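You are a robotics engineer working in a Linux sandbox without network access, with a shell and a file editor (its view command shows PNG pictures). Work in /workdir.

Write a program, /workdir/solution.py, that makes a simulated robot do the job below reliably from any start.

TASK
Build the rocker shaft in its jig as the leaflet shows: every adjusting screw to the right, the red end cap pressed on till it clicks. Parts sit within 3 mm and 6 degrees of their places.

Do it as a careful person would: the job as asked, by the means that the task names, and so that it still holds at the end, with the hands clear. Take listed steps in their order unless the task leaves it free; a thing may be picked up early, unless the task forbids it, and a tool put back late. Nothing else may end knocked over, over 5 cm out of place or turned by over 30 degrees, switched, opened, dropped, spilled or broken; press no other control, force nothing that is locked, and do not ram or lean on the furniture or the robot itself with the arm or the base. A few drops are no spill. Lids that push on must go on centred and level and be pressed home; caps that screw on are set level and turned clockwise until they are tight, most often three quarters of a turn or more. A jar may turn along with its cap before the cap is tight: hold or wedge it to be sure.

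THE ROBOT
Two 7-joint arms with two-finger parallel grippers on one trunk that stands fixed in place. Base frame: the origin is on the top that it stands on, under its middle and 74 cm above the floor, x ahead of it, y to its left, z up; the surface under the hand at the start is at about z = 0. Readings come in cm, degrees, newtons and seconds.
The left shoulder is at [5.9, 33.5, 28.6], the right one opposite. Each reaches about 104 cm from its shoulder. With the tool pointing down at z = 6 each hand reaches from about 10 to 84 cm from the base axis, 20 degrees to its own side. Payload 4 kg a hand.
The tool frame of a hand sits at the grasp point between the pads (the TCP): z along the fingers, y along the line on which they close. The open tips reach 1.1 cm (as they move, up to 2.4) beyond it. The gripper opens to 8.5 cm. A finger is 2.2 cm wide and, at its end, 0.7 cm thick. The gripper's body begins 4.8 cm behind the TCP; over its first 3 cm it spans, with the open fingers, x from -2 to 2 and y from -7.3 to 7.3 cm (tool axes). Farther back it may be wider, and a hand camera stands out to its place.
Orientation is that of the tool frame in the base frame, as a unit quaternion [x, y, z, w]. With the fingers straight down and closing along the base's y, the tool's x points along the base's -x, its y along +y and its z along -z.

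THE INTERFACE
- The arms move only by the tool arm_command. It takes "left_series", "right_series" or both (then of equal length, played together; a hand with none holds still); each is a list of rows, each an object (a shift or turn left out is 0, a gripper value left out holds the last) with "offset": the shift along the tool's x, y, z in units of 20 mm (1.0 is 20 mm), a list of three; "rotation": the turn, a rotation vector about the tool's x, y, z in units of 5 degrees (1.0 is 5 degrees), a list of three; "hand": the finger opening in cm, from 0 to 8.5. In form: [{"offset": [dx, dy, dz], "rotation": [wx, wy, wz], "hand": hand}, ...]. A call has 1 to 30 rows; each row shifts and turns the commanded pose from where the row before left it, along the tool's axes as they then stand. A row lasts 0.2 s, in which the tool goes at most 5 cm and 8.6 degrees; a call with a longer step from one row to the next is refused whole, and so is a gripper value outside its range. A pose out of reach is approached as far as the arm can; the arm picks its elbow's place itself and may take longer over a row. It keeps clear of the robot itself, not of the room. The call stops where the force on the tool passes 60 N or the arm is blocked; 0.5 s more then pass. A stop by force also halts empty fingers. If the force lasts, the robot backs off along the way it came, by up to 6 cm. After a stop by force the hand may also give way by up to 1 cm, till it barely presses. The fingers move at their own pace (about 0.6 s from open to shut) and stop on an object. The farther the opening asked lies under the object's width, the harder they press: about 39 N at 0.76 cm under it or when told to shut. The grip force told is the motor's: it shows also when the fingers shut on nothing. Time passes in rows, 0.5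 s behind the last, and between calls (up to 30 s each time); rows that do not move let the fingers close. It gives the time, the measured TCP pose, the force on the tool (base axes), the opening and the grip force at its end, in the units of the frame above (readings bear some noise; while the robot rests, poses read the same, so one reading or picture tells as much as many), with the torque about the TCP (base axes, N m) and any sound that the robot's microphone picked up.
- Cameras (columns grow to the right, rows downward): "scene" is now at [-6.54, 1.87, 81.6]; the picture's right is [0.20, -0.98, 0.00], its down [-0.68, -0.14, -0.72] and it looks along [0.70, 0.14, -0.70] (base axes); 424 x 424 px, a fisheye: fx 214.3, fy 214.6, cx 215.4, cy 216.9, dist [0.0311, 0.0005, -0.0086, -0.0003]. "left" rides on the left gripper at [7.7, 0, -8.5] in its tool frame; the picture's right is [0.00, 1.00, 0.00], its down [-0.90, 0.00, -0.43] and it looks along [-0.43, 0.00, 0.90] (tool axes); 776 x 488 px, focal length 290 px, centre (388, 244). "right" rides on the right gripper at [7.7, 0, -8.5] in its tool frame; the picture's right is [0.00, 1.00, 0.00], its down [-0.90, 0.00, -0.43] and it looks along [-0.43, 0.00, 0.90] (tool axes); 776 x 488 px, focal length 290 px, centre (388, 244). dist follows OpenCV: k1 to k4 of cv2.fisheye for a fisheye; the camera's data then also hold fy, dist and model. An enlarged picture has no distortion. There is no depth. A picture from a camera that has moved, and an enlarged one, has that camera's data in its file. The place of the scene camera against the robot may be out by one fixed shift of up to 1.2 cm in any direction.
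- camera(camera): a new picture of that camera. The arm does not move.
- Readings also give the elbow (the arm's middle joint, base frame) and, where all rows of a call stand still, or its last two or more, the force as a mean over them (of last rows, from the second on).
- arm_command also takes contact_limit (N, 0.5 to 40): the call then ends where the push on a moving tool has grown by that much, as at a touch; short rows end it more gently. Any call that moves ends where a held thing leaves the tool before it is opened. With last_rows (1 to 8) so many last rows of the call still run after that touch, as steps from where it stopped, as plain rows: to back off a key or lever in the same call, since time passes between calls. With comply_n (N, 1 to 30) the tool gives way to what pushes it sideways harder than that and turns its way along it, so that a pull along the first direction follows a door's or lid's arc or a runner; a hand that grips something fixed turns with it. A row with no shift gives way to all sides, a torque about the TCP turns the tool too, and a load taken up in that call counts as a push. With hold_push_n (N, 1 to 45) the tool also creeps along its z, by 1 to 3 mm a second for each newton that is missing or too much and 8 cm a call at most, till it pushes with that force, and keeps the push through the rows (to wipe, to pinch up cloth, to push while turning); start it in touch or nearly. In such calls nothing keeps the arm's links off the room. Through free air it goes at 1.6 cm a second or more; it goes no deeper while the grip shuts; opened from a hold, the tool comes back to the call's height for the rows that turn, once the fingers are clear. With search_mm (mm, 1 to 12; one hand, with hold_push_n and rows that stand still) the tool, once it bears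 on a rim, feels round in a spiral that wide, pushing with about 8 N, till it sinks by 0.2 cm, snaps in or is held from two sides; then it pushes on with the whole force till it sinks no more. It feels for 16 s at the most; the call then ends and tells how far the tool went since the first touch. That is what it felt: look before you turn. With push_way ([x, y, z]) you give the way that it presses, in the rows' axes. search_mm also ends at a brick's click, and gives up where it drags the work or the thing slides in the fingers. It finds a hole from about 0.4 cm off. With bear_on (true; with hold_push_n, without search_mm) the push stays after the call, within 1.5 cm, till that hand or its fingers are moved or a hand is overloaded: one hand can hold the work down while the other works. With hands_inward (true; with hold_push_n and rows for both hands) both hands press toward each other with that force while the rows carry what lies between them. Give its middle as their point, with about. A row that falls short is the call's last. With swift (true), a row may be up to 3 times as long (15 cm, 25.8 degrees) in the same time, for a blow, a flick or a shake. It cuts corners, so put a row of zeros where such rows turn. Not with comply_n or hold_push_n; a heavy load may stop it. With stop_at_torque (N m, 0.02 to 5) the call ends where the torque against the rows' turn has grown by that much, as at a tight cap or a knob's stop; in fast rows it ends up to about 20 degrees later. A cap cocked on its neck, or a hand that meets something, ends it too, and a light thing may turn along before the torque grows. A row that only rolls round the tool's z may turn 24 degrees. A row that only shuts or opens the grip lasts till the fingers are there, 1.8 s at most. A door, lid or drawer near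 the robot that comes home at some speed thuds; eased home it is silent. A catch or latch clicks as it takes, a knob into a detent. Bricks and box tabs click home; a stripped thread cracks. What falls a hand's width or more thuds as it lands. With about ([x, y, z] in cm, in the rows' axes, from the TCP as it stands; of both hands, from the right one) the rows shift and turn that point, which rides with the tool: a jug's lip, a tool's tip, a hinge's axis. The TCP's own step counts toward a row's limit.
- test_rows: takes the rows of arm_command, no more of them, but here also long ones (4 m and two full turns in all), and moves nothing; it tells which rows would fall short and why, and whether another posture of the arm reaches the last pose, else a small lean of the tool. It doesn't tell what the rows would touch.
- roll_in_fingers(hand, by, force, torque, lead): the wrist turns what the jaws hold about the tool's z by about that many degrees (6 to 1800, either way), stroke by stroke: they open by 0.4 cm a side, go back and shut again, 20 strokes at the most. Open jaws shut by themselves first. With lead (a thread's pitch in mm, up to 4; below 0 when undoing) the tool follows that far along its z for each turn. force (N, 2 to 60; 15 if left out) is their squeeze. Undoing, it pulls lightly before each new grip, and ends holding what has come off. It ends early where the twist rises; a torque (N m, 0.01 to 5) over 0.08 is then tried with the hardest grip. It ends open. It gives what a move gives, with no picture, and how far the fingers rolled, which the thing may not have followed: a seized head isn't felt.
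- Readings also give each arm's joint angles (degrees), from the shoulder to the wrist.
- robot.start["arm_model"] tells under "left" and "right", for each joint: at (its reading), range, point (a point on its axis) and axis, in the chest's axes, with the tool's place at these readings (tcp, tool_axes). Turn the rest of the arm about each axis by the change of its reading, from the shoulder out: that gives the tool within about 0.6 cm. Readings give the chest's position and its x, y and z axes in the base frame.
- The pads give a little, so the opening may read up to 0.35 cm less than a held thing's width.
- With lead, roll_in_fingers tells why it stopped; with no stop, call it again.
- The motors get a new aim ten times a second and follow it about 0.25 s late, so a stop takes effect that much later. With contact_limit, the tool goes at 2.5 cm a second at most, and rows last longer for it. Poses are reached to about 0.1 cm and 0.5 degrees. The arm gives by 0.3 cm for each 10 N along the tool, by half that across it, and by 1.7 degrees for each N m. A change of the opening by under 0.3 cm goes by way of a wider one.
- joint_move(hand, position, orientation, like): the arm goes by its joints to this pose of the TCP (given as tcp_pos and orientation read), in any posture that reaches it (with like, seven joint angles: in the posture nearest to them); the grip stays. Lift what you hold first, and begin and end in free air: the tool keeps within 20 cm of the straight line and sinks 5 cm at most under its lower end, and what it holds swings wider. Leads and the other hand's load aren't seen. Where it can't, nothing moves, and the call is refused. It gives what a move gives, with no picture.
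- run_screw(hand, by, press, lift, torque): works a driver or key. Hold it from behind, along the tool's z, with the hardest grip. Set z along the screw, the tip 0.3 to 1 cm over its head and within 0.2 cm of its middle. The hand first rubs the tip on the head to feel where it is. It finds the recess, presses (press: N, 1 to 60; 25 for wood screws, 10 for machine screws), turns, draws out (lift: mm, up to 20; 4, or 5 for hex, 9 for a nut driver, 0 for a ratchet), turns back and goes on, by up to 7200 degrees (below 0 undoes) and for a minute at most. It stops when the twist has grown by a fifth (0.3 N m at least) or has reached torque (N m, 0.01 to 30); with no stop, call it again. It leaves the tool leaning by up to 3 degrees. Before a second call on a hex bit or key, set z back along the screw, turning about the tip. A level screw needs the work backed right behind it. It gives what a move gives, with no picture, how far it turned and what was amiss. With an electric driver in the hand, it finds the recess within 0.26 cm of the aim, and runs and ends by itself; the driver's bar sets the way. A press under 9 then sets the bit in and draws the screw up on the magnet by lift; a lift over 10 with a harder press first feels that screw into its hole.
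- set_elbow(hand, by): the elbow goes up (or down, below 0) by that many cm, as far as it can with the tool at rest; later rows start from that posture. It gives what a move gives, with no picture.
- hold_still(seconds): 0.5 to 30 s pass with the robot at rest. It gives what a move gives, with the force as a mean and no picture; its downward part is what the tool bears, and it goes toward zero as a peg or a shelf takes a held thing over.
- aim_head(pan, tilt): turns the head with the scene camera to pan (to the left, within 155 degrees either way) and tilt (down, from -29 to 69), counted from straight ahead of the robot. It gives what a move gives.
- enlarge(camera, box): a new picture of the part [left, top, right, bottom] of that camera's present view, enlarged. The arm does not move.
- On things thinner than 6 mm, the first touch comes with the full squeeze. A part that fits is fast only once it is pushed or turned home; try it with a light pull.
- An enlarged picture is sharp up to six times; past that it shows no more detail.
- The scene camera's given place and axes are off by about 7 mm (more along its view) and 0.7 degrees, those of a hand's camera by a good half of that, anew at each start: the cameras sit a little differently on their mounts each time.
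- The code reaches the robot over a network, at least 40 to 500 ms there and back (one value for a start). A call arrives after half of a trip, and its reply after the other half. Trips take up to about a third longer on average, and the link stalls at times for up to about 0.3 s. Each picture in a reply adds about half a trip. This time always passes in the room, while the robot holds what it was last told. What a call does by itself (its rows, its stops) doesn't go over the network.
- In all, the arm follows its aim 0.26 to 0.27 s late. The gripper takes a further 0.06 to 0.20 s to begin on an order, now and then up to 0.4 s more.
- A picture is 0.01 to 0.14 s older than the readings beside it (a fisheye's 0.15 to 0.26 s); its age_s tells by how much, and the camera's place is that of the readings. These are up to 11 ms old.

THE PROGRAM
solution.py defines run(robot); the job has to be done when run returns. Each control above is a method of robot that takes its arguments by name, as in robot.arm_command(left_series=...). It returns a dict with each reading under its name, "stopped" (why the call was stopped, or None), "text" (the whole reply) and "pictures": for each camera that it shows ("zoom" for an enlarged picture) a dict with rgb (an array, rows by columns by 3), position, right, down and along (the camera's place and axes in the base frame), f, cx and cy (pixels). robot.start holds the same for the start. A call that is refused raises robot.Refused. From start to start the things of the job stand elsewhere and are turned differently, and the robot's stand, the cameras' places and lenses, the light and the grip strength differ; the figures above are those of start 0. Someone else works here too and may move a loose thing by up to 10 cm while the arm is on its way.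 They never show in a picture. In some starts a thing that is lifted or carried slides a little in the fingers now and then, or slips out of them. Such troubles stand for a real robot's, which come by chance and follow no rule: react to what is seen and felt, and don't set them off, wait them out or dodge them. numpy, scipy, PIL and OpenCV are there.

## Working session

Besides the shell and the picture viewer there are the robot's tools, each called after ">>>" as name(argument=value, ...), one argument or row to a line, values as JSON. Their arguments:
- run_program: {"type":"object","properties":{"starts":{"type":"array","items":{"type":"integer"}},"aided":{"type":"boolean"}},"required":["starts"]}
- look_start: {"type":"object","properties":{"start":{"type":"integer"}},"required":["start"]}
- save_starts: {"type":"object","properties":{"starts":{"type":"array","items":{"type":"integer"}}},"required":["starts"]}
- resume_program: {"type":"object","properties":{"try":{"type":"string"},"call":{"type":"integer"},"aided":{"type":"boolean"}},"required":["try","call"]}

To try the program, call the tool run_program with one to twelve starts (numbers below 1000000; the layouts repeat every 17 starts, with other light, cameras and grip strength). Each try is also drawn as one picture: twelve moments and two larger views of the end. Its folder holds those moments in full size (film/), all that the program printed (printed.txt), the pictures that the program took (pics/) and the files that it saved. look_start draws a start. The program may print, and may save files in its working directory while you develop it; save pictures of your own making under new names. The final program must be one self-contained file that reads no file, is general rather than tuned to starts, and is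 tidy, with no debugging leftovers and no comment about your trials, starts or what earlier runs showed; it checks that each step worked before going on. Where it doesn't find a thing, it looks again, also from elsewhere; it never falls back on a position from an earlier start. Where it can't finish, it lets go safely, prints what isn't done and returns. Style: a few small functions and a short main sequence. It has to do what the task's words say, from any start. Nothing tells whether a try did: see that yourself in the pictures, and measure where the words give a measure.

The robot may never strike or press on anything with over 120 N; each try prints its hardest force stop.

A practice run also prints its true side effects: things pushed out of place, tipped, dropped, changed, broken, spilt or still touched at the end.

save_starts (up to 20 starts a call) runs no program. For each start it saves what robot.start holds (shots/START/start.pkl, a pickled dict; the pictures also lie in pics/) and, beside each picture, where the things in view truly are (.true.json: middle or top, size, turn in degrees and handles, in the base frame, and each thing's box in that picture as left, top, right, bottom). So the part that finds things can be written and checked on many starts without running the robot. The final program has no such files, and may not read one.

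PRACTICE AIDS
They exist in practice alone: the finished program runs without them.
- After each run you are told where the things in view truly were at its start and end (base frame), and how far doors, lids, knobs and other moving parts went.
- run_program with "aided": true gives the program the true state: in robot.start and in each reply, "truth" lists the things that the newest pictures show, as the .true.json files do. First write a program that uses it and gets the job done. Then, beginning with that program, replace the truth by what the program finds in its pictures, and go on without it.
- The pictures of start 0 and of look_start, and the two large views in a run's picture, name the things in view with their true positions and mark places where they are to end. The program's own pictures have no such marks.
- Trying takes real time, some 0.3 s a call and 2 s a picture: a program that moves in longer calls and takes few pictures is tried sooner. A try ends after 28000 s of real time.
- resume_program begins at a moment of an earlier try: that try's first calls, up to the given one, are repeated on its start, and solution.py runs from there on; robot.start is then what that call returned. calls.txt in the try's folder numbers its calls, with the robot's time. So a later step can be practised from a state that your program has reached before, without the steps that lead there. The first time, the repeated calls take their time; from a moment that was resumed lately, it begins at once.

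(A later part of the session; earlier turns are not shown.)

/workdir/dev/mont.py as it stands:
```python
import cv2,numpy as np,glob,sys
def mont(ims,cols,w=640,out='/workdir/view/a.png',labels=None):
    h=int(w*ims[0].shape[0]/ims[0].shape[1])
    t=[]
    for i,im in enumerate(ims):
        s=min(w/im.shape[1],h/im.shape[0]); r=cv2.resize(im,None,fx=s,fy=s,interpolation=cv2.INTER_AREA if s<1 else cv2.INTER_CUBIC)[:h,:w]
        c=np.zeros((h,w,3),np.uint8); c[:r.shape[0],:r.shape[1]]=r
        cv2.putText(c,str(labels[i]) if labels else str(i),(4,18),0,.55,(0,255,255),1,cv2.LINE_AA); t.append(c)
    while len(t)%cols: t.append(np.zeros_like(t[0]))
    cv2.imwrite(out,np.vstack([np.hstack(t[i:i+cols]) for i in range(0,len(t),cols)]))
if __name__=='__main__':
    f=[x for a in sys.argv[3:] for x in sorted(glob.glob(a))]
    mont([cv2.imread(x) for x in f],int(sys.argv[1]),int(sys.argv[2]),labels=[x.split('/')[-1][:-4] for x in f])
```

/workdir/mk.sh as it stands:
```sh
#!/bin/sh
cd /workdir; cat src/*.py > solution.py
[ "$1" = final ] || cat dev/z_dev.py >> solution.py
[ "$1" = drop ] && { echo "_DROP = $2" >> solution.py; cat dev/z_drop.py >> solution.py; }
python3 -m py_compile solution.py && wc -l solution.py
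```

```bash
cd /workdir && cat src/g_job.py; cat dev/z_dev.py dev/z_drop.py
```

```text
# ---------------------------------------------------------------- the steps for one part

SHAFT_TOP = 18.7
FEELING = [(0, 0)] * 2 + [radius * turn(z=angle)[:2, 0] for radius in (0.15, 0.3) for angle in (0, 180, 60, 240, 120, 300)]


def seat(jig, index):
    """The pose in which the part with this number in the order belongs."""
    if index == 0:
        return jig @ shift(z=10.1)
    kind, below = ORDER[index], sum(kind.height for kind in ORDER[1:index])
    return jig @ shift(z=4.3 + below + kind.height / 2 + (0.1 if kind is CAP else 0))


def jig_goals(cell, arm, kind):
    pose = seat(arm.jig, len(cell.built))
    bottom = lowest(kind.solid, pose)
    heights = SHAFT_TOP + 1.2 - bottom, max(0.0, 16.3 - bottom) + 0.3 * (kind is WASHER), max(0.6, 17.4 - bottom)
    heights = (3.7, 0.0, 1.2) if kind is SHAFT else heights
    yaws = range(0, 360, 30) if kind.round else [0]
    flips = [0, 180] if kind.reversible else [0]
    return [Goal(pose @ turn(z=yaw) @ turn(y=flip), *heights, shun=arm.jig[:3, 1] * (kind is SHAFT)) for yaw in yaws for flip in flips]


def righted(thing):
    """The thing turned onto a side that is nearer to upright, or so far that it falls onto it."""
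    kind, lies = thing.kind, []
    rests = [rest for rest in kind.rests[kind in (WASHER, SHAFT):] if lean(rest) < max(10, lean(thing.pose) - 45)]
    for rest in rests + [rest @ turn(y=180) for rest in rests if kind.reversible]:
        way = tipping(rest[2, :3], thing.pose[2, :3])
        shortfalls = (0, 14) if 45 < lean(rest) < 135 else (0, 15, 30)
        lies += [thing.pose @ turn(*way - short * unit(way)) for short in shortfalls if short <= norm(way) < 125]
    return lies


def bench_goals(cell, thing, lies, stage):
    """Free places on the bench where the thing can be laid down in one of these ways, at any heading."""
    solid, obstacles = thing.kind.solid, cell.obstacles(cell.arms[0], thing) + [cell.arms[0].chain.column]
    spots = apply(cell.jig, box(range(-28, 29, 4), range(-16, 13, 4), (0,)))
    room = clearance(np.array([shift(*spot) for spot in spots]), np.array([[0, 0, 0.5]]), obstacles, 12)
    costs = (12 - room) / 4 + norm(spots - cell.jig[:3, 3], axis=1) / 20 + norm(spots - thing.place, axis=1) / 50
    costs[(room < 6) | (spots[:, 0] < 18)] = np.inf
    lies = [turn(z=yaw) @ shift(*-lie[:2, 3], 0.1 - lowest(solid, lie)) @ lie for lie in lies for yaw in range(0, 360, 45)]
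    goals = [Goal(shift(*spots[i]) @ lie, 3.4, 0.9, 3.4, costs[i], stage) for i in np.argsort(costs)[:12:3] if costs[i] < np.inf for lie in lies]
    return [goal for goal in goals if clearance(goal.pose[None], skin(solid), obstacles) > 1]


def handier_goals(cell, thing):
    """Places on the bench from which the thing, lying on the same side as now, could be righted or built in."""
    later, goals = copy(cell), bench_goals(cell, thing, [thing.pose], 2)
    later.update(thing)
    goals = [goals[i] for i in cell.rng.permutation(len(goals))]
    return list(islice((goal for goal in goals if choose_job(later, Thing(thing.kind, goal.pose), stages=(0, 1))), 5))


def choose_job(cell, thing, earlier=None, stages=(0, 1, 2)):
    """The best job that builds the thing in, else one that lays it down better. After an earlier one, only jobs like it."""
    arms = [earlier.arm] if earlier else sorted(cell.arms, key=lambda arm: norm(arm.pose[:3, 3] - thing.place))
    for stage in [earlier.goal.stage] if earlier else stages:
        goals = stage and (bench_goals(cell, thing, righted(thing), 1) if stage == 1 else handier_goals(cell, thing))
        for cramped in False, True:
            ways, jobs = grasps(thing, [*thing.kind.grips, *(thing.kind.handles if stage else ())], cramped), []
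            for arm in arms:
                choices = [replace(grasp, cost=grasp.cost + 3 * cell.failed(arm, grasp.tool))
                           for grasp in ways if not earlier or alike(earlier.grasp.tool, grasp.tool)]
                obstacles = cell.obstacles(arm, thing)
                takes = within_reach(arm, choices, obstacles, from_here=bool(earlier))
                job = plan_job(arm, takes, goals if stage else jig_goals(cell, arm, thing.kind), obstacles)
                jobs += [job] if job else []
                if job and job.cost < 2:
                    break
            if jobs:
                return min(jobs, key=lambda job: job.cost)


def fallen_shaft(cell, shaft, view):
    """The likeliest poses of a fallen shaft. The head has told in which plane it lies; a hand's view tells where in that plane."""
    screens, ray = cell.bodies(shaft), unit(shaft.place - cell.plan.view.pose[:3, 3])
    normal = unit(np.cross(ray, shaft.pose[:3, 2])) @ shaft.pose[:3, :3]
    poses = [shift(*ray * depth) @ shaft.pose @ turn(*normal * tilt) for depth in np.arange(-5, 5, 0.5) for tilt in range(-40, 41, 4)]
    poses = [pose for pose in poses if -0.5 < lowest(SHAFT.solid, pose) < 3.5]
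    poses.sort(key=lambda pose: -agreement([view], SHAFT.solid, pose, screens, 0.12)[0])
    return [Thing.fitted(SHAFT, pose @ turn(x=flip), [view, cell.plan.view], screens) for pose in poses[:4] for flip in (0, 180)]


def examine(cell, arm, thing):
    """Takes a close look at a thing: the view, and the thing as it lies."""
    kind, screens = thing.kind, cell.bodies(thing)
    view = arm.look(thing.points, 7)
    plan = Plan([view], thing.place[:2] - 18, thing.place[:2] + 18)
    if kind is SHAFT and lean(thing.pose) < 10:
        holder = Thing.fitted(SHAFT_HOLDER, plan.match(*cell.fixtures[SHAFT_HOLDER.name].body, 3)[1], [view], [thing.body])
        cell.fixtures[SHAFT_HOLDER.name] = holder
        found = [Thing.fitted(SHAFT, holder.pose @ SHAFT.rests[0], [view], cell.bodies(thing))]
    elif kind is SHAFT:
        found = fallen_shaft(cell, thing, view)
    else:
        found = plan.find(kind, screens, spots=[plan.pixel(thing.middle)])
        as_seen = Thing.fitted(kind, thing.pose, [view], screens)
        found.append(replace(as_seen, evidence=0.7 * as_seen.evidence))
        if surest(found).clarity < 0.5:
            rise = view.pose[:3, 3] - surest(found).place
            askew = [Thing.fitted(kind, shift(*rise / rise[2] * height) @ other.pose, [view], screens, (0.4, 0.4, 0.4, 12, 12, 12))
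                     for other in found for height in (0, 1, 3)]
            found += [replace(other, evidence=0.75 * other.evidence) for other in askew]
    best = surest(found)
    if not best or best.clarity < 0.38:
        cell.phantoms.append(thing)
        raise Setback(f"the {kind.name} is no longer where it was seen")
    cell.update(thing, best)
    return view, best


def approach(cell, thing):
    """Brings a hand over the thing, with a job that fits what the hand sees from there and that the arm can do."""
    for _ in range(4):
        job = choose_job(cell, thing)
        if not job:
            raise Setback(f"the {thing.kind.name} lies out of reach")
        cell.failures.append((job.arm, job.grasp.tool))
        job.arm.grip(job.grasp.opening)
        cell.send(job.arm, job.posture)
        view, thing = examine(cell, job.arm, thing)
        cell.failures.pop()
        job = choose_job(cell, thing, job)
        if job:
            if job.arm.can_follow([job.grasp.tool @ LOOK_BACK, job.grasp.tool, *job.way]):
                return job, view
            cell.failures.append((job.arm, job.grasp.tool))
    raise Setback(f"no arm gets at the {thing.kind.name}")


def take(cell, arm, grasp, view, firmly=True):
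    """Looks once more from close by, closes the fingers on the thing and checks the grip."""
    thing = grasp.thing
    if abs(arm.width - grasp.opening) > 0.3:
        arm.grip(grasp.opening)
    arm.go(grasp.tool @ LOOK_BACK, grasp.tool @ shift(z=-3.5), pace=2.5)
    close = arm.look(thing.points, 2)
    seen = Thing.fitted(thing.kind, thing.pose, [view, close], cell.bodies(thing))
    if Thing.judged(thing.kind, seen.pose, [close], cell.bodies(thing)).clarity < 0.33:
        raise Setback(f"the {thing.kind.name} has moved")
    tool = shift(*seen.place - thing.place) @ grasp.tool
    arm.settle(tool @ shift(z=-2.6), within=0.1)
    arm.move(arm.shifted(*(tool - arm.pose)[:3, 3]), pace=0.4, contact_limit=6)
    if apart(arm.pose, tool)[0] > 0.35:
        cell.failures.append((arm, tool))
        raise Setback(f"the fingers met something at the {thing.kind.name}")
    arm.grip(0 if firmly else grasp.width)
    if abs(arm.width - grasp.width) > 0.5:
        cell.failures.append((arm, tool))
        raise Setback(f"the fingers didn't get hold of the {thing.kind.name}")
    cell.update(thing)


def check_held(arm, grasp):
    if arm.width < grasp.width - 0.7:
        raise Setback(f"the {grasp.thing.kind.name} slipped out")


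def measure_hold(cell, arm, grasp, expected):
    """The part's pose in the tool's frame, as the cameras show it. It may have slid down or tipped between the pads."""
    check_held(arm, grasp)
    thing = Thing(grasp.thing.kind, arm.pose @ expected)
    kind, screens = thing.kind, cell.bodies()
    views = [arm.look(thing.points, 1.5), cell.head_view(thing.place)] if kind is SHAFT else [arm.look(thing.points, 1.5)]
    pads = arm.pose @ shift(z=tip_reach(grasp.width) - 0.7)

    def fitted(pose, slide=0.3, tip=8):
        return Thing.fitted(kind, pose, views, screens, (0.3, 0.05, slide, 1.5, tip, 0 if kind.round else 4), inv(pose) @ pads)

    firm, loose = fitted(thing.pose, 0.04, 0.7), fitted(thing.pose)
    best = loose if loose.clarity > firm.clarity + 0.015 else firm
    for aside in 0, 0.5, -0.5:
        if best.clarity < 0.5:
            tilts = np.linspace(-30, 30, 2 * int(kind.length + 2) + 1)
            poses = [pads @ shift(aside) @ turn(y=tilt) @ inv(pads) @ shift(z=-drop) @ thing.pose
                     for drop in np.arange(-0.4, min(kind.height / 2 + 0.5, 5.5), 0.4) for tilt in tilts]
            poses.sort(key=lambda pose: -agreement(views, kind.solid, pose, screens, 0.12)[0])
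            best = max([best, *map(fitted, poses[:4])], key=lambda found: found.clarity)
    return inv(arm.pose) @ best.pose if best.clarity > 0.35 else expected


def least_height(cell, arm, grasp, home, start):
    """How far above its home pose the hand has to stay, coming down from start cm above it."""
    heights = np.arange(0, start + 0.1, 0.1)
    room = clearance(np.array([shift(z=height) @ home for height in heights]), skin(gripper(round(grasp.width + 0.5, 1))),
                     [*cell.obstacles(arm, grasp.thing), BENCH])
    return heights[room < 0.1].max(initial=-0.2) + 0.1


def lower(cell, job):
    """Leads the held part down to its goal as far as the hand has room, feeling around if it meets a rim."""
    arm, grasp, goal = job.arm, job.grasp, job.goal
    kind, hold = grasp.thing.kind, grasp.hold
    for aside in FEELING:
        hold = measure_hold(cell, arm, grasp, hold)
        home = shift(*aside) @ goal.pose @ inv(hold)
        stop = least_height(cell, arm, grasp, home, goal.entry)
        if stop > goal.least + 0.6 or lean(home) < 120:
            break
        foot = apply(hold @ inv(goal.pose), [*goal.pose[:2, 3], lowest(kind.solid, goal.pose)])
        arm.settle(shift(z=goal.entry - 0.9) @ home, foot)
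        touched = arm.move(arm.shifted(z=-1), pace=0.12, contact_limit=5 if kind is SHAFT else 9)["stopped"]
        if not touched:
            arm.move(arm.shifted(z=home[2, 3] + stop - arm.pose[2, 3]), pace=0.4, contact_limit=12)
        check_held(arm, grasp)
        if arm.pose[2, 3] - home[2, 3] < max(stop + 0.3, goal.caught):
            return
        arm.go(arm.shifted(z=home[2, 3] + goal.entry - arm.pose[2, 3]), pace=0.7)
    cell.failures.append((arm, grasp.tool))
    raise Setback(f"the {kind.name} wouldn't go on")


def let_go(arm, height):
    """Opens the fingers a little, lets the part settle and draws the hand straight up to this height."""
    arm.command([{"hand": float(min(8.5, arm.width + 0.55))}, {}, {}, {}])
    arm.move(arm.shifted(z=max(1, height - arm.pose[2, 3])), pace=2.5)


def carry(cell, job):
    """Brings the held part to its goal and lets it go there; if that fails, puts it back where it lay."""
    arm = job.arm
    cell.pending = Thing(job.grasp.thing.kind, job.goal.pose) if job.goal.final else None
    try:
        arm.go(arm.shifted(z=min(3, job.way[0][2, 3] - arm.pose[2, 3])), pace=1)
        arm.go(*job.way, pace=3)
        lower(cell, job)
    except Setback:
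        check_held(arm, job.grasp)
        passed = np.argmin([apart(arm.pose, pose)[0] for pose in job.way])
        arm.go(*job.way[max(passed - 1, 0)::-1], pace=3)
        arm.move(job.grasp.tool, pace=0.5, contact_limit=6)
        raise
    let_go(arm, job.way[-1][2, 3] + 4)


def put_on(cell, kind):
    """Brings a part of this kind into the jig, laying it down on the way if it needs a new grip. Returns the arm."""
    for _ in range(5):
        things = [thing for thing in cell.loose if thing.kind is kind] or cell.search(kind)
        job, view = approach(cell, min(things, key=lambda thing: norm(thing.place - cell.jig[:3, 3])))
        take(cell, job.arm, job.grasp, view)
        carry(cell, job)
        if job.goal.final:
            return job.arm
        cell.park()
        cell.survey()
    raise Setback(f"the {kind.name} can't be laid handily")


# ---------------------------------------------------------------- checking and correcting

def on_shaft(cell, index, views):
    """The part with this number where these views show it, at its seat or above it; or None."""
    kind, pose = ORDER[index], seat(cell.jig, index)
    screens = [cell.fixtures["jig"].body] + [thing.body for k, thing in enumerate(cell.built) if k != index]
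    top = 2 if kind is SHAFT else 0.1 if index < len(cell.built) - 1 else SHAFT_TOP + 0.3 - lowest(kind.solid, pose)
    poses = [shift(z=height) @ pose for height in np.arange(0, top, 0.15)]
    poses += [pose @ turn(z=yaw) for yaw in range(-60, 61, 4) if kind.swivels]
    best = surest(Thing.judged(kind, other, views, screens) for other in poses)
    part = Thing.fitted(kind, best.pose, views, screens, (0.04, 0.04, 0.15, 0.5, 0.5, 0 if kind.round else 4))
    return part if part.clarity > (0.52 if kind.round else 0.42) else None


def sits(cell, index, part):
    miss = inv(seat(cell.jig, index)) @ part.pose
    turned = part.kind.swivels and abs(heading(miss[:3, 0])) > 3.5
    loose = part.kind is CAP and not any(arm.heard_click for arm in cell.arms)
    return miss[2, 3] < 0.45 and not turned and not loose


def set_right(cell, index, part):
    """Takes a part that is on the shaft but turned or too high, and leads it toward its place. Returns the arm."""
    pose, options = seat(cell.jig, index), []
    height = max(0.0, part.place[2] - pose[2, 3])
    only_turned = part.kind.swivels and height < 0.45
    cell.pending = part
    for arm in cell.arms:
        ways = grasps(part, part.kind.handles if only_turned else part.kind.grips)
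        for grasp, posture, cost in within_reach(arm, ways, cell.obstacles(arm, part)):
            stop = least_height(cell, arm, grasp, pose @ inv(grasp.hold), height)
            options += [(cost + stop + 3 * cell.failed(arm, grasp.tool), arm, grasp, posture, stop)] if stop <= height else []
    if not options:
        raise Setback(f"no arm gets at the {part.kind.name} on the shaft")
    _, arm, grasp, posture, stop = min(options, key=lambda option: option[0])
    arm.grip(grasp.opening)
    cell.send(arm, posture)
    take(cell, arm, grasp, arm.look(part.points, 7), firmly=not only_turned)
    held = (on_shaft(cell, index, cell.jig_views(arm)) or part).pose
    way = [between(held, shift(z=max(stop, 0)) @ pose, share) @ inv(held) @ arm.pose for share in (0.25, 0.5, 0.75, 1)]
    arm.move(*way, pace=0.2, contact_limit=12)
    arm.grip(grasp.opening)
    arm.go(arm.pose @ LOOK_BACK, pace=2.5)
    return arm


def press_home(cell, index, cap):
    """Presses on the middle of the cap with the shut fingertips, to make it click. Returns the arm."""
    cell.pending, options = cap, []
    for arm in cell.arms:
        above = shift(*seat(arm.jig, index)[:2, 3], cap.place[2] + CAP.height / 2 + tip_reach(0) + 0.8)
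        ways = [Grasp(cap, above @ pointing_down(yaw), np.eye(4), 0, 0, 0) for yaw in range(0, 360, 30)]
        options += [(cost + arm.off(posture) / 10, arm, way.tool, posture) for way, posture, cost in within_reach(arm, ways, cell.obstacles(arm))]
    if not options:
        raise Setback("no arm gets at the top of the cap")
    _, arm, tool, posture = min(options, key=lambda option: option[0])
    arm.grip(0)
    cell.send(arm, posture)
    arm.settle(tool, within=0.1)
    arm.move(arm.shifted(z=-3), pace=0.15, contact_limit=28)
    arm.go(tool, tool @ LOOK_BACK, pace=2.5)
    return arm


def build_in(cell):
    """Brings the next part to its place in the jig and makes sure that it sits there."""
    index = len(cell.built)
    kind = ORDER[index]
    if cell.pending:
        views = cell.jig_views()
        if index and agreement(views, *cell.built[0].body, cell.bodies(cell.built[0]))[0] < 0.3:
            raise Failure("the shaft has come out of the jig")
        cell.pending = on_shaft(cell, index, views)
    part = cell.pending or on_shaft(cell, index, cell.jig_views(put_on(cell, kind)))
    if part and not sits(cell, index, part):
        correct = press_home if kind is CAP else set_right
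        part = on_shaft(cell, index, cell.jig_views(correct(cell, index, part)))
    if not part or not sits(cell, index, part):
        raise Setback(f"the {kind.name} doesn't sit in its place")
    cell.built.append(part)
    cell.pending = None


def check_rockers(cell):
    """Looks whether a rocker has been turned since it was built in, and if so turns it back."""
    views = cell.jig_views()
    for index, kind in enumerate(ORDER):
        part = kind.swivels and on_shaft(cell, index, views)
        if part and not sits(cell, index, part):
            cell.built[index] = part
            set_right(cell, index, part)
            raise Setback(f"the {kind.name} had turned")


# ---------------------------------------------------------------- the job

def free_hands(cell):
    for arm in cell.arms:
        if arm.off(arm.parking) > 1.5:
            let_go(arm, 26)
    cell.park()


def insist(cell, step, tries):
    """Does a step. After a setback it frees the hands, looks over the bench and begins the step anew."""
    trouble = None
    for _ in range(tries):
        try:
            if trouble:
                free_hands(cell)
                cell.survey()
            return step(cell)
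        except (Setback, cell.robot.Refused) as setback:
            trouble = setback
            print(f"Setback: {setback}.")
    raise Failure(trouble)


def run(robot):
    cell = Cell(robot)
    try:
        insist(cell, Cell.get_ready, 4)
        for _ in ORDER:
            insist(cell, build_in, 12)
        insist(cell, check_rockers, 5)
        print("The rocker shaft is built.")
    except Failure as failure:
        print(f"Not done: {failure}. Not built in: {', '.join(kind.name for kind in ORDER[len(cell.built):]) or 'nothing'}.")
    with suppress(Failure):
        insist(cell, free_hands, 3)


# ================================================================ development logging
import sys as _sys, pickle as _pickle, time as _time, traceback as _tb
np.set_printoptions(precision=2, suppress=True, linewidth=200)
_NAMES = {'rocker shaft': SHAFT, 'thrust washer': WASHER, 'inlet rocker': INLET, 'exhaust rocker': EXHAUST, 'rocker pedestal': PEDESTAL,
          'spacer tube': SPACER, 'end cap': CAP}
_S = {'n': 0, 't': 0.0, 'truth': [], 'log': []}


def _d(p):
    return np.r_[p[:3, 3], heading(p[:3, 0]), lean(p)]


def _say(*a):
    _print(f"[{_S['n']} {_S['t']:.0f}s]", *a, file=_S.get('out'), flush=True)


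import builtins as _b
_print = _b.print


def print(*a):
    if _S.get('out'):
        _say('>>>', *a)
    _print(*[str(x)[-130:] if _S.get('out') else x for x in a])


def _true(kind, place):
    c = [x for x in _S['truth'] if _NAMES.get(x['name']) is kind]
    if c:
        x = min(c, key=lambda x: norm(np.subtract(x['centre'], place)))
        return f"TRUE {x['centre']} {x['yaw']} {x['tilt']}"
    return ''


def _strip(r):
    return {**r, 'pictures': {k: {a: b for a, b in p.items() if a != 'rgb'} for k, p in r.get('pictures', {}).items()}}


class _Rec:
    def __init__(self, robot):
        self._r, self.start, self.Refused = robot, robot.start, robot.Refused
        _S['log'].append(('start', {}, _strip(robot.start)))

    def __getattr__(self, name):
        def call(**kw):
            _S['n'] += 1
            try:
                r = getattr(self._r, name)(**kw)
            except self.Refused as e:
                _S['log'].append((name, kw, str(e)))
                _say('REFUSED', name, str(e)[:150])
                raise
            _S['log'].append((name, kw, _strip(r)))
            _S['t'] = r.get('time_s', _S['t'])
            if r.get('truth'):
                _S['truth'] = r['truth']['things'] if isinstance(r['truth'], dict) else r['truth']
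            heard = [l for l in r['text'].split('\n') if 'heard' in l]
            if r.get('stopped') or heard:
                _say(name, 'STOP', str(r.get('stopped'))[:110], heard or '')
            return r
        return call


def _wrap(name, show, owner=None):
    f = getattr(owner, name) if owner else globals()[name]

    def g(*a, **k):
        t = _time.process_time()
        r = f(*a, **k)
        s = show(r, *a, **k)
        if s:
            _say(name, s, f"({_time.process_time() - t:.1f})")
        return r
    setattr(owner, name, g) if owner else globals().__setitem__(name, g)


def _th(t):
    return f"{t.kind.name} {_d(t.pose)} c{t.clarity:.2f} {_true(t.kind, t.middle)}" if t else 'None'


def _job(j):
    if not j:
        return 'None'
    g = j.grasp
    P = j.goal.pose @ inv(g.hold)
    return (f"{j.arm.side[0]} cost {j.cost:.1f} lean {180 - lean(g.tool):.0f}>{180 - lean(P):.0f} w{g.width} z{j.way[1][2, 3]:.0f} "
            f"q{j.posture.round().astype(int)}" + ('' if j.goal.final else f' SETDOWN{j.goal.stage} to {_d(j.goal.pose).round()}'))


def _hold(r, cell, arm, grasp, *a):
    e = inv(grasp.hold) @ r
    return f"w{arm.width} d{(r - grasp.hold)[:3, 3]} rot{spin(r @ inv(grasp.hold))} part {_d(arm.pose @ r)} {_true(grasp.thing.kind, (arm.pose @ r)[:3, 3])}"


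_wrap('choose_job', lambda r, *a, **k: _job(r))
_wrap('examine', lambda r, *a: _th(r[1]))
_wrap('measure_hold', _hold)
_wrap('press_home', lambda r, c, i, p: f'{r.side} click {r.heard_click}')
_wrap('set_right', lambda r, c, i, p: f"{r.side}")
_wrap('agreement', lambda r, v, s, *a: f"shaft {r[0]:.2f} {r[1]:.1f}" if _sys._getframe(2).f_code.co_name == 'build_in' else '')
_judged = Thing.fitted.__func__
Thing.fitted = classmethod(lambda cls, *a, **k: _S.__setitem__('fit', _judged(cls, *a, **k)) or _S['fit'])
_wrap('on_shaft', lambda ok, c, i, v: (r := _S['fit']) and f"{'YES' if ok else 'NO'} {_th(r)} dz {(r.pose - seat(c.jig, i))[2, 3]:.2f} dyaw {heading((inv(c.jig) @ r.pose)[:3, 0]):.1f} each {[round(float(agreement([x], *r.body, [c.fixtures['jig'].body] + [t.body for t in c.built[:i]])[0]), 2) for x in v]}")
_wrap('take', lambda r, cell, arm, *a, **k: f"w{arm.width}")
_wrap('lower', lambda r, cell, job: f"tcp {job.arm.pose[:3, 3]}")
_wrap('calibrate', lambda r, c, arm: f"{arm.side} jig {_d(arm.jig)} mount {arm.mount[:3, 3]} {spin(arm.mount)}", Cell)
_wrap('survey', lambda r, c: f"{list(c.fixtures)} " + ' '.join(f"{t.kind.name[:3]}{t.place.round().astype(int)}{'' if lean(t.pose) < 5 else '/%d' % lean(t.pose)}" for t in c.loose), Cell)
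_run = run


def run(robot):
    if type(robot).__name__ != 'Replay':
        _S['out'] = open('dev.txt', 'w')
    try:
        _run(_Rec(robot))
    except Exception:
        print(_tb.format_exc())
    finally:
        _say('END')
        if type(robot).__name__ != 'Replay':
            _pickle.dump(_S['log'], open('log.pkl', 'wb'))


# ================================================================ practice only: lets parts fall on purpose to exercise the recovery
_drop_rng = np.random.default_rng()
_plain_go = Arm.go


def _go(arm, *poses, pace=4.0):
    if _sys._getframe(1).f_code.co_name == 'carry' and len(poses) == 6 and _drop_rng.random() < _DROP:
        rows = arm.rows(poses, pace)[:30]
        k = int(len(rows) * _drop_rng.random() ** 0.6)
        rows[k]['hand'] = float(min(8.5, arm.width + 1.0))
        arm.command(rows[:k + 2])
        arm.grip(0)
        _say('DROPPED at', arm.pose[:3, 3], k, len(rows))
        raise Setback('dropped')
    return _plain_go(arm, *poses, pace=pace)


Arm.go = _go
```

```bash
cd /workdir && cp -r src src_023b && cat dev/p1.py && cat dev/rp.py && cat dev/t.py
```

```text
"""planner on fallen parts: number of steps to the jig"""
from s1 import *
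def put(a,q): a.joints=q.copy(); a.pose=a.chain.frames(q[None])[0][0]
Arm.swing=put
def truth(st): return pickle.load(open(glob.glob(f'/workdir/runs/*_start{st}/x5.pkl')[0],'rb'))[-1]
def true_cell(st):
    c=Cell(Fake(st)); c.survey(); tr=truth(st); c.loose=[]
    for x in tr:
        k=NAMES.get(x['name'])
        if k: c.loose.append(Thing(k,shift(*x['centre'])@turn(z=x['yaw'])@shift(*-(k.solid.low+k.solid.high)/2*[1,1,0])))
    sh=[x for x in tr if x['name']=='shaft holder']
    if sh:
        d=shift(*(np.array(sh[0]['centre'][:2])-c.fixtures['shaft holder'].place[:2]))
        for n,f in c.fixtures.items(): f.pose=d@f.pose
    for x in tr:
        if x['name']=='washer holder': c.fixtures['washer holder'].pose=shift(*x['centre'][:2])@turn(z=x['yaw'])
    for a in c.arms: c.choose_parking(a); a.jig=c.jig; put(a,a.parking)
    return c
def jd(job):
    g=job.grasp; P=job.goal.pose@inv(g.hold)
    return f"{job.arm.side[0]}{job.goal.stage} c{job.cost:.1f} {180-lean(g.tool):.0f}>{180-lean(P):.0f} w{g.width} z{lowest(g.thing.kind.solid,job.way[1]@g.hold):.0f}"
def fall(k,pose):
    rests=list(k.rests[k in(WASHER,SHAFT):]); rests+=[r@turn(y=180) for r in rests if k.reversible]
    if k.round and 45<lean(pose)<135: return pose
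    r=max(rests,key=lambda r:r[2,:3]@pose[2,:3]); p=pose@turn(*Rotation.align_vectors([pose[2,:3]],[r[2,:3]])[0].as_rotvec(degrees=True))
    return shift(z=-lowest(k.solid,p))@p
if __name__=='__main__':
    st=int(sys.argv[1]); c=true_cell(st); rng=np.random.default_rng(st); L=list(c.loose)
    for idx,rest in [(0,1),(0,1),(0,1),(1,1),(2,1),(2,2),(3,1),(3,2),(4,1),(4,3),(5,1),(8,2),(9,1),(10,1),(10,2)]:
        k=ORDER[idx]; c.built=[Thing(ORDER[i],seat(c.jig,i)) for i in range(idx)]; c.loose=list(L)
        for kk in ORDER[:idx+1]:
            x=[t for t in c.loose if t.kind is kk]
            if x: old=min(x,key=lambda t:norm(t.place-c.jig[:3,3])); c.update(old)
        while True:
            p=c.jig[:3,3]+(old.place-c.jig[:3,3])*rng.random()+rng.normal(0,5,3); t=Thing(k,shift(*p[:2])@turn(z=rng.random()*360)@k.rests[rest])
            if clearance(t.pose[None],skin(k.solid),c.bodies()+[a.chain.column for a in c.arms])>0.1: break
        out=f"{k.name[:7]} r{rest} {t.place[:2].round()}"; t0=time.time()
        for n in range(4):
            c.loose.append(t); j=choose_job(c,t); c.update(t); out+=' | '+(jd(j) if j else 'NONE')
            if not j or j.goal.final: break
            t=Thing(k,fall(k,j.goal.pose))
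        print(out,f'{time.time()-t0:.0f}s',flush=True)
"""replay: from rp import *; go('runs/013_start0', stop=call)"""
import t as T
exec(compile(open('/workdir/dev/z_dev.py').read(),'z_dev','exec'),T.__dict__)
from t import *
S=_S=T._S; NAMES=T._NAMES
from PIL import Image
class Done(BaseException): pass
class Replay:
    replay=True
    class Refused(Exception): pass
    def __init__(s,d,stop=10**9):
        s.d=glob.glob(f'/workdir/runs/{d}*')[0]; s.log=pickle.load(open(s.d+'/log.pkl','rb')); s.i=0; s.stop=stop; s.files={k:sorted(glob.glob(f'{s.d}/pics/*_{k}.png')) for k in ('zoom','scene','left','right')}; s.start=s.reply(0)
    def reply(s,i):
        r=s.log[i][2]
        if isinstance(r,str): raise s.Refused(r)
        return {**r,'pictures':{k:{**p,'rgb':np.array(Image.open(s.files[k][sum(k in x[2]['pictures'] for x in s.log[:i] if not isinstance(x[2],str))]).convert('RGB'))} for k,p in r['pictures'].items()}}
    def __getattr__(s,name):
        def call(**kw):
            s.i+=1
            if s.i>s.stop or s.i>=len(s.log): raise Done()
            if s.log[s.i][0]!=name: print('DIVERGED',s.i,name,s.log[s.i][0]); raise Done()
            return s.reply(s.i)
        return call
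def go(d,stop=10**9):
    _S.update(n=0,log=[])
    try: run(Replay(d,stop))
    except Done: pass
import sys,glob,pickle,time
sys.path.insert(0,'/workdir/dev')
from mont import mont
for _f in sorted(glob.glob('/workdir/src/*.py')): exec(compile(open(_f).read(),_f,'exec'))
np.set_printoptions(precision=3,suppress=True,linewidth=170)
def draw(view,items,screens=(),k=1,im=None,col=(0,255,0)):
    if im is None: im=cv2.resize(view.rgb.astype(np.uint8)[...,::-1],None,fx=k,fy=k,interpolation=cv2.INTER_CUBIC)
    for s,p in items:
        for u in outline(view,s,p,screens)[2]: cv2.circle(im,tuple((((u+.5)*k-.5)*16).round().astype(int)),14,col,-1,cv2.LINE_AA,4)
    return im
def crop(view,im,s,p,k,pad=15):
    u=view.project(apply(p,s.points))*k; lo=np.maximum(u.min(0)-pad,0).astype(int); hi=(u.max(0)+pad).astype(int)
    return im[lo[1]:hi[1],lo[0]:hi[0]]
def desc(p): return np.r_[p[:3,3],heading(p[:3,0]),lean(p)]
```

```bash
cd /workdir && ./mk.sh drop 0.3
```

```text
1694 solution.py
```

>>> run_program(
  starts=[70,74,84],
  aided=true,
)

```text
start 70: the program ran to its end; ended at 1110 s after 641 calls; force stops 0; side effects: rk pedestal6 was dropped, not set down; rk pedestal2 was dropped, not set down; picture: runs/024_start70/film.png
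truly, at the start (base frame, cm): rocker shaft middle [40.5, 16.7, 9.1], turned -105.0 degrees; thrust washer middle [38.2, -10.3, 1.8], turned -61.0 degrees; inlet rocker middle [37.7, 39.7, 0.8], turned -175.0 degrees; rocker pedestal middle [53.1, 20.3, 1.0], turned 28.0 degrees; exhaust rocker middle [3.2, -10.2, 0.8], turned -150.0 degrees; spacer tube middle [29.9, -8.6, 1.1], turned 60.0 degrees; inlet rocker middle [34.9, 27.6, 0.8], turned -168.0 degrees; rocker pedestal middle [40.0, -22.7, 1.0], turned 118.0 degrees; exhaust rocker middle [11.2, -18.7, 0.8], turned -23.0 degrees; thrust washer middle [40.9, -15.2, 1.8], turned -61.0 degrees; end cap middle [29.4, -14.8, 0.7], turned 165.0 degrees; washer holder middle [39.6, -12.8, 1.1], turned -61.0 degrees; shaft holder middle [40.5, 16.7, 1.5], turned -105.0 degrees; blue bench bin middle [69.0, 51.0, 3.8], turned -87.0 degrees; leaflet middle [61.7, -28.3, 13.3], turned -100.0 degrees
truly, at the end (base frame, cm): rocker shaft middle [31.0, 4.0, 10.1], turned -124.0 degrees; thrust washer middle [31.0, 4.0, 4.5], turned -91.0 degrees; inlet rocker middle [30.9, 4.5, 12.9], turned -91.0 degrees; rocker pedestal middle [31.8, 4.0, 14.7], turned -90.0 degrees; exhaust rocker middle [30.9, 4.3, 16.5], turned -90.0 degrees; spacer tube middle [31.0, 4.0, 11.0], turned 61.0 degrees; inlet rocker middle [30.9, 4.5, 5.5], turned -89.0 degrees; rocker pedestal middle [31.8, 4.0, 7.3], turned -89.0 degrees; exhaust rocker middle [30.9, 4.3, 9.1], turned -89.0 degrees; thrust washer middle [31.0, 4.0, 17.5], turned -68.0 degrees; end cap middle [31.0, 4.0, 18.5], turned 166.0 degrees
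Setback: the washer slipped out.
Setback: the inlet rocker has moved.
Setback: the inlet rocker slipped out.
Setback: the pedestal slipped out.
Setback: the pedestal slipped out.
Setback: the pedestal slipped out.
Setback: the pedestal slipped out.
Setback: the pedestal slipped out.
Setback: the pedestal slipped out.
Setback: the pedestal slipped out.
Setback: the exhaust rocker slipped out.
The rocker shaft is built.

start 74: the program ran to its end; ended at 1184 s after 562 calls; force stops 0; side effects: none; picture: runs/024_start74/film.png
truly, at the start (base frame, cm): rocker shaft middle [48.4, 14.5, 9.1], turned -112.0 degrees; thrust washer middle [41.6, -7.3, 1.8], turned -83.0 degrees; inlet rocker middle [7.6, 19.9, 0.8], turned 30.0 degrees; rocker pedestal middle [14.5, 8.6, 1.0], turned 94.0 degrees; exhaust rocker middle [26.0, -26.9, 0.8], turned 85.0 degrees; spacer tube middle [20.5, 20.2, 1.1], turned 26.0 degrees; inlet rocker middle [35.2, 15.2, 0.8], turned 28.0 degrees; rocker pedestal middle [22.8, -18.4, 1.0], turned 68.0 degrees; exhaust rocker middle [33.7, -39.6, 0.8], turned -15.0 degrees; thrust washer middle [42.4, -12.8, 1.8], turned -83.0 degrees; end cap middle [33.3, -16.1, 0.7], turned 136.0 degrees; leaflet middle [61.3, -24.0, 13.3], turned -92.0 degrees; washer holder middle [42.0, -10.1, 1.1], turned -83.0 degrees; shaft holder middle [48.4, 14.5, 1.5], turned -112.0 degrees
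truly, at the end (base frame, cm): rocker shaft middle [31.0, -1.0, 10.1], turned -124.0 degrees; thrust washer middle [31.0, -1.0, 4.5], turned -86.0 degrees; inlet rocker middle [30.9, -0.5, 12.9], turned -91.0 degrees; rocker pedestal middle [31.8, -1.0, 7.3], turned -90.0 degrees; exhaust rocker middle [30.9, -0.7, 9.1], turned -90.0 degrees; spacer tube middle [31.0, -1.0, 11.0], turned 10.0 degrees; inlet rocker middle [30.9, -0.5, 5.5], turned -90.0 degrees; rocker pedestal middle [31.8, -1.0, 14.7], turned -90.0 degrees; exhaust rocker middle [30.9, -0.7, 16.5], turned -91.0 degrees; thrust washer middle [38.0, -10.0, 0.2], turned -120.0 degrees; end cap middle [33.3, -16.1, 0.7], turned 136.0 degrees
Setback: the exhaust rocker slipped out.
Setback: the exhaust rocker slipped out.
Setback: the washer slipped out.
Setback: the washer lies out of reach.
Setback: the washer lies out of reach.
Setback: the washer lies out of reach.
Setback: the washer lies out of reach.
Setback: the washer lies out of reach.
Setback: the washer lies out of reach.
Setback: the washer lies out of reach.
Setback: the washer lies out of reach.
Setback: the washer lies out of reach.
Setback: the washer lies out of reach.
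Setback: the washer lies out of reach.
Not done: the washer lies out of reach. Not built in: washer, end cap.

start 84: the program ran to its end; ended at 984 s after 455 calls; force stops 0; side effects: none; picture: runs/024_start84/film.png
truly, at the start (base frame, cm): rocker shaft middle [33.7, 5.6, 9.1], turned -33.0 degrees; thrust washer middle [41.7, -11.2, 1.8], turned -28.0 degrees; inlet rocker middle [1.9, 12.3, 0.8], turned -32.0 degrees; rocker pedestal middle [30.7, 19.5, 1.0], turned 162.0 degrees; exhaust rocker middle [23.9, -36.3, 0.8], turned -130.0 degrees; spacer tube middle [32.2, -20.8, 1.1], turned -55.0 degrees; inlet rocker middle [16.7, 3.2, 0.8], turned -2.0 degrees; rocker pedestal middle [43.9, -29.0, 1.0], turned 22.0 degrees; exhaust rocker middle [22.5, -46.0, 0.8], turned -43.0 degrees; thrust washer middle [46.6, -13.8, 1.8], turned -28.0 degrees; end cap middle [38.1, -16.8, 0.7], turned -57.0 degrees; leaflet middle [65.2, -4.4, 13.3], turned -31.0 degrees; washer holder middle [44.1, -12.5, 1.1], turned -28.0 degrees; shaft holder middle [33.7, 5.6, 1.5], turned -33.0 degrees
truly, at the end (base frame, cm): rocker shaft middle [26.2, -10.6, 10.1], turned -44.0 degrees; thrust washer middle [26.2, -10.6, 4.5], turned -48.0 degrees; inlet rocker middle [41.2, 15.2, 0.8], turned -145.0 degrees; rocker pedestal middle [30.7, 19.5, 1.0], turned 162.0 degrees; exhaust rocker middle [25.9, -10.5, 9.1], turned -46.0 degrees; spacer tube middle [26.1, -10.6, 11.0], turned -63.0 degrees; inlet rocker middle [25.8, -10.3, 5.5], turned -46.0 degrees; rocker pedestal middle [26.7, -10.0, 7.3], turned -46.0 degrees; exhaust rocker middle [22.5, -46.0, 0.8], turned -43.0 degrees; thrust washer middle [46.6, -13.8, 1.8], turned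 -28.0 degrees; end cap middle [38.1, -16.8, 0.7], turned -57.0 degrees
Setback: the inlet rocker slipped out.
Setback: the inlet rocker slipped out.
Setback: the fingers met something at the inlet rocker.
Setback: the fingers met something at the inlet rocker.
Setback: the fingers met something at the inlet rocker.
Setback: the fingers met something at the inlet rocker.
Setback: the fingers met something at the inlet rocker.
Setback: the fingers met something at the inlet rocker.
Setback: the fingers met something at the inlet rocker.
Setback: the fingers met something at the inlet rocker.
Setback: the fingers met something at the inlet rocker.
Setback: the fingers met something at the inlet rocker.
Not done: the fingers met something at the inlet rocker. Not built in: inlet rocker, pedestal, exhaust rocker, washer, end cap.
```

```bash
cd /workdir && grep -n -E "DROPPED|Setback|survey|SETDOWN|None" runs/024_start70/dev.txt | cut -c1-260 | head -70; echo; tail -45 runs/024_start74/dev.txt | cut -c1-240
```

```text
1:[8 1s] survey ['jig', 'wall', 'leaflet', 'bin', 'shaft holder', 'washer holder'] sha[41 16  9] exh[  3 -11   1] exh[ 11 -20   1] inl[35 26  1] ped[ 41 -24   1] inl[38 38  1] end[ 29 -16   1] was[ 38 -12   2] spa[ 30 -10   1] was[ 41 -17   2] ped[ 51 -49   1]
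4:[40 104s] survey ['jig', 'wall', 'leaflet', 'bin', 'shaft holder', 'washer holder'] sha[41 17  9] exh[  3 -10   1] inl[34 28  1] exh[ 11 -19   1] ped[ 41 -22   1] inl[37 40  1] end[ 29 -15   1] was[ 38 -10   2] spa[30 -9  1] was[ 41 -15   2] (10.2)
16:[76 174s] DROPPED at [35.69 -5.36 13.84] 4 13
17:[76 174s] >>> Setback: the washer slipped out.
18:[86 183s] survey ['jig', 'wall', 'leaflet', 'bin', 'shaft holder', 'washer holder'] exh[  3 -10   1] inl[34 28  1] exh[ 11 -19   1] ped[ 41 -22   1] ped[53 20  1] inl[37 40  1] spa[30 -9  1] end[ 29 -15   1] was[ 41 -15   2] was[32 -8  2] (7.1)
31:[122 253s] >>> Setback: the inlet rocker has moved.
32:[133 265s] survey ['jig', 'wall', 'leaflet', 'bin', 'shaft holder', 'washer holder'] inl[32 20  1] exh[  3 -10   1] exh[ 11 -19   1] ped[ 41 -22   1] ped[54 20  1] inl[37 40  1] end[ 29 -15   1] spa[30 -9  1] was[ 41 -15   2] (6.7)
37:[147 296s] DROPPED at [31.39 14.03 17.11] 11 20
38:[147 296s] >>> Setback: the inlet rocker slipped out.
39:[157 305s] survey ['jig', 'wall', 'leaflet', 'bin', 'shaft holder', 'washer holder'] exh[  3 -10   1] exh[ 11 -19   1] ped[ 41 -22   1] ped[53 20  1] inl[37 40  1] end[ 29 -15   1] spa[30 -9  1] was[ 41 -15   2] inl[32 15  1] (10.0)
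53:[200 394s] arm_command STOP None ['heard: thud, thud']
54:[201 396s] DROPPED at [38.25  4.1  22.42] 18 23
55:[201 396s] >>> Setback: the pedestal slipped out.
56:[211 406s] survey ['jig', 'wall', 'leaflet', 'bin', 'shaft holder', 'washer holder'] exh[  3 -10   1] exh[ 11 -19   1] ped[ 41 -22   1] inl[37 40  1] end[ 29 -15   1] spa[30 -9  1] was[ 41 -15   2] ped[59  6  1]/85 (8.2)
63:[227 445s] arm_command STOP None ['heard: thud']
64:[228 447s] DROPPED at [35.01 -4.67 22.27] 20 26
65:[228 447s] >>> Setback: the pedestal slipped out.
66:[239 458s] survey ['jig', 'wall', 'leaflet', 'bin', 'shaft holder', 'washer holder'] exh[  3 -10   1] exh[ 11 -19   1] ped[ 45 -17   1] inl[37 40  1] end[ 29 -15   1] spa[30 -9  1] was[ 41 -15   2] ped[59  6  1]/85 (7.6)
74:[254 486s] >>> Setback: the pedestal slipped out.
75:[264 496s] survey ['jig', 'wall', 'leaflet', 'bin', 'shaft holder', 'washer holder'] exh[  3 -10   1] exh[ 11 -19   1] ped[ 45 -17   1] inl[37 40  1] end[ 29 -15   1] spa[30 -9  1] was[ 41 -15   2] ped[59  6  1]/85 (7.0)
82:[280 536s] arm_command STOP None ['heard: thud, thud']
83:[281 537s] DROPPED at [36.53 -0.87 22.35] 12 17
84:[281 537s] >>> Setback: the pedestal slipped out.
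85:[291 548s] survey ['jig', 'wall', 'leaflet', 'bin', 'shaft holder', 'washer holder'] exh[  3 -10   1] exh[ 11 -19   1] ped[55 -2  1] inl[37 40  1] end[ 29 -15   1] spa[30 -9  1] was[ 41 -15   2] ped[59  6  1]/85 (10.4)
116:[381 698s] choose_job l cost 6.8 lean 20>36 w4.4 z9 q[ 37  40  -3  90  28  43 -77] SETDOWN1 to [  27.   28.    2. -148.   30.] (1.2)
118:[385 708s] choose_job l cost 7.0 lean 20>41 w4.4 z7 q[ 37  40  -3  90  28  43 -78] SETDOWN1 to [ 27.  28.   2. 168.  30.] (0.4)
122:[411 737s] survey ['jig', 'wall', 'leaflet', 'bin', 'shaft holder', 'washer holder'] exh[  3 -10   1] ped[27 28  1] end[ 29 -15   1] was[ 41 -15   2] (4.7)
127:[425 767s] DROPPED at [32.56  6.09 22.41] 18 22
128:[425 767s] >>> Setback: the pedestal slipped out.
129:[435 777s] survey ['jig', 'wall', 'leaflet', 'bin', 'shaft holder', 'washer holder'] exh[  3 -10   1] ped[13 29  1] end[ 29 -15   1] was[ 41 -15   2] (5.2)
137:[453 808s] >>> Setback: the pedestal slipped out.
138:[463 819s] survey ['jig', 'wall', 'leaflet', 'bin', 'shaft holder', 'washer holder'] exh[  3 -10   1] ped[10 19  1] end[ 29 -15   1] was[ 41 -15   2] (4.4)
146:[484 864s] >>> Setback: the pedestal slipped out.
147:[495 876s] survey ['jig', 'wall', 'leaflet', 'bin', 'shaft holder', 'washer holder'] exh[  3 -10   1] ped[24 11  1] end[ 29 -15   1] was[ 41 -15   2] (4.7)
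162:[545 967s] >>> Setback: the exhaust rocker slipped out.
163:[556 979s] survey ['jig', 'wall', 'leaflet', 'bin', 'shaft holder', 'washer holder'] exh[16 -4  1] end[ 29 -15   1] was[ 41 -15   2] (3.7)

[512 1040s] choose_job r cost 2.1 lean 0>0 w2.78 z6 q[ 37  23   0 112   0  44 -97] (1.6)
[516 1054s] examine washer [37.96 -9.95  0.2   0.    0.  ] c0.56 TRUE [38.0, -10.0, 0.2] -120.0 0 (0.2)
[516 1054s] choose_job None (0.1)
[516 1054s] choose_job l cost 0.7 lean 0>0 w2.78 z6 q[ 71  57   0  48   0  75 109] (1.0)
[516 1054s] choose_job l cost 0.7 lean 0>0 w2.78 z6 q[ 71  57   0  48   0  75 -71] (1.0)
[516 1054s] choose_job l cost 0.9 lean 0>0 w2.78 z6 q[72 44  0 75  0 61 63] (1.2)
[516 1054s] choose_job r cost 1.1 lean 0>0 w2.78 z6 q[ 64  45   0  73   0  62 -94] (0.6)
[516 1054s] choose_job l cost 0.7 lean 0>0 w2.78 z6 q[72 44  0 75  0 61 78] (1.2)
[516 1054s] choose_job None (10.2)
[516 1054s] >>> Setback: the washer lies out of reach.
[526 1075s] survey ['jig', 'wall', 'leaflet', 'bin', 'shaft holder', 'washer holder'] end[ 33 -16   1] was[ 37 -10   2] (2.4)
[526 1075s] choose_job r cost 2.1 lean 0>0 w2.78 z6 q[ 37  23   0 112   0  44 -97] (1.6)
[530 1089s] examine washer [37.96 -9.94  0.2   0.    0.  ] c0.55 TRUE [38.0, -10.0, 0.2] -120.0 0 (0.2)
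[530 1089s] choose_job None (0.1)
[530 1089s] choose_job l cost 0.9 lean 0>0 w2.78 z6 q[72 44  0 75  0 61 63] (1.2)
[530 1089s] choose_job l cost 0.9 lean 0>0 w2.78 z6 q[72 44  0 75  0 61 63] (1.2)
[530 1089s] choose_job l cost 0.9 lean 0>0 w2.78 z6 q[71 57  0 48  0 75 64] (1.1)
[530 1089s] choose_job l cost 0.9 lean 0>0 w2.78 z6 q[71 57  0 48  0 75 64] (1.0)
[530 1089s] choose_job l cost 0.9 lean 0>0 w2.78 z6 q[ 75  38   0  87   0  55 -90] (1.4)
[530 1089s] choose_job None (11.6)
[530 1089s] >>> Setback: the washer lies out of reach.
[540 1112s] survey ['jig', 'wall', 'leaflet', 'bin', 'shaft holder', 'washer holder'] end[ 33 -16   1] was[ 37 -10   2] (2.2)
[540 1112s] choose_job r cost 2.1 lean 0>0 w2.78 z6 q[ 37  23   0 112   0  44 -97] (1.5)
[544 1126s] examine washer [37.95 -9.96  0.2   0.    0.  ] c0.55 TRUE [38.0, -10.0, 0.2] -120.0 0 (0.2)
[544 1126s] choose_job None (0.1)
[544 1126s] choose_job l cost 0.9 lean 0>0 w2.78 z6 q[72 44  0 75  0 61 63] (1.1)
[544 1126s] choose_job l cost 0.7 lean 0>0 w2.78 z6 q[ 71  57   0  48   0  75 109] (0.9)
[544 1126s] choose_job l cost 0.7 lean 0>0 w2.78 z6 q[ 75  38   0  87   0  55 105] (1.2)
[544 1126s] choose_job l cost 0.7 lean 0>0 w2.78 z6 q[ 75  38   0  87   0  55 -75] (1.2)
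[544 1126s] choose_job r cost 1.0 lean 0>0 w2.78 z6 q[  64   45    0   73    0   62 -109] (0.6)
[544 1126s] choose_job None (10.2)
[544 1126s] >>> Setback: the washer lies out of reach.
[554 1147s] survey ['jig', 'wall', 'leaflet', 'bin', 'shaft holder', 'washer holder'] end[ 33 -16   1] was[ 37 -10   2] (2.5)
[554 1147s] choose_job r cost 2.1 lean 0>0 w2.78 z6 q[ 37  23   0 112   0  44 -97] (1.7)
[558 1162s] examine washer [37.94 -9.94  0.2   0.    0.  ] c0.56 TRUE [38.0, -10.0, 0.2] -120.0 0 (0.2)
[558 1162s] choose_job None (0.2)
[558 1162s] choose_job l cost 0.7 lean 0>0 w2.78 z6 q[  72   44    0   75    0   61 -102] (1.3)
[558 1162s] choose_job l cost 0.9 lean 0>0 w2.78 z6 q[ 75  38   0  87   0  55 -90] (1.4)
[558 1162s] choose_job l cost 0.7 lean 0>0 w2.78 z6 q[72 44  0 75  0 61 78] (1.2)
[558 1162s] choose_job r cost 1.1 lean 0>0 w2.78 z6 q[ 64  45   0  73   0  62 -94] (0.6)
[558 1162s] choose_job l cost 0.9 lean 0>0 w2.78 z6 q[72 44  0 75  0 61 63] (1.2)
[558 1162s] choose_job None (11.3)
[558 1162s] >>> Setback: the washer lies out of reach.
[558 1162s] >>> Not done: the washer lies out of reach. Not built in: washer, end cap.
[562 1184s] END
```

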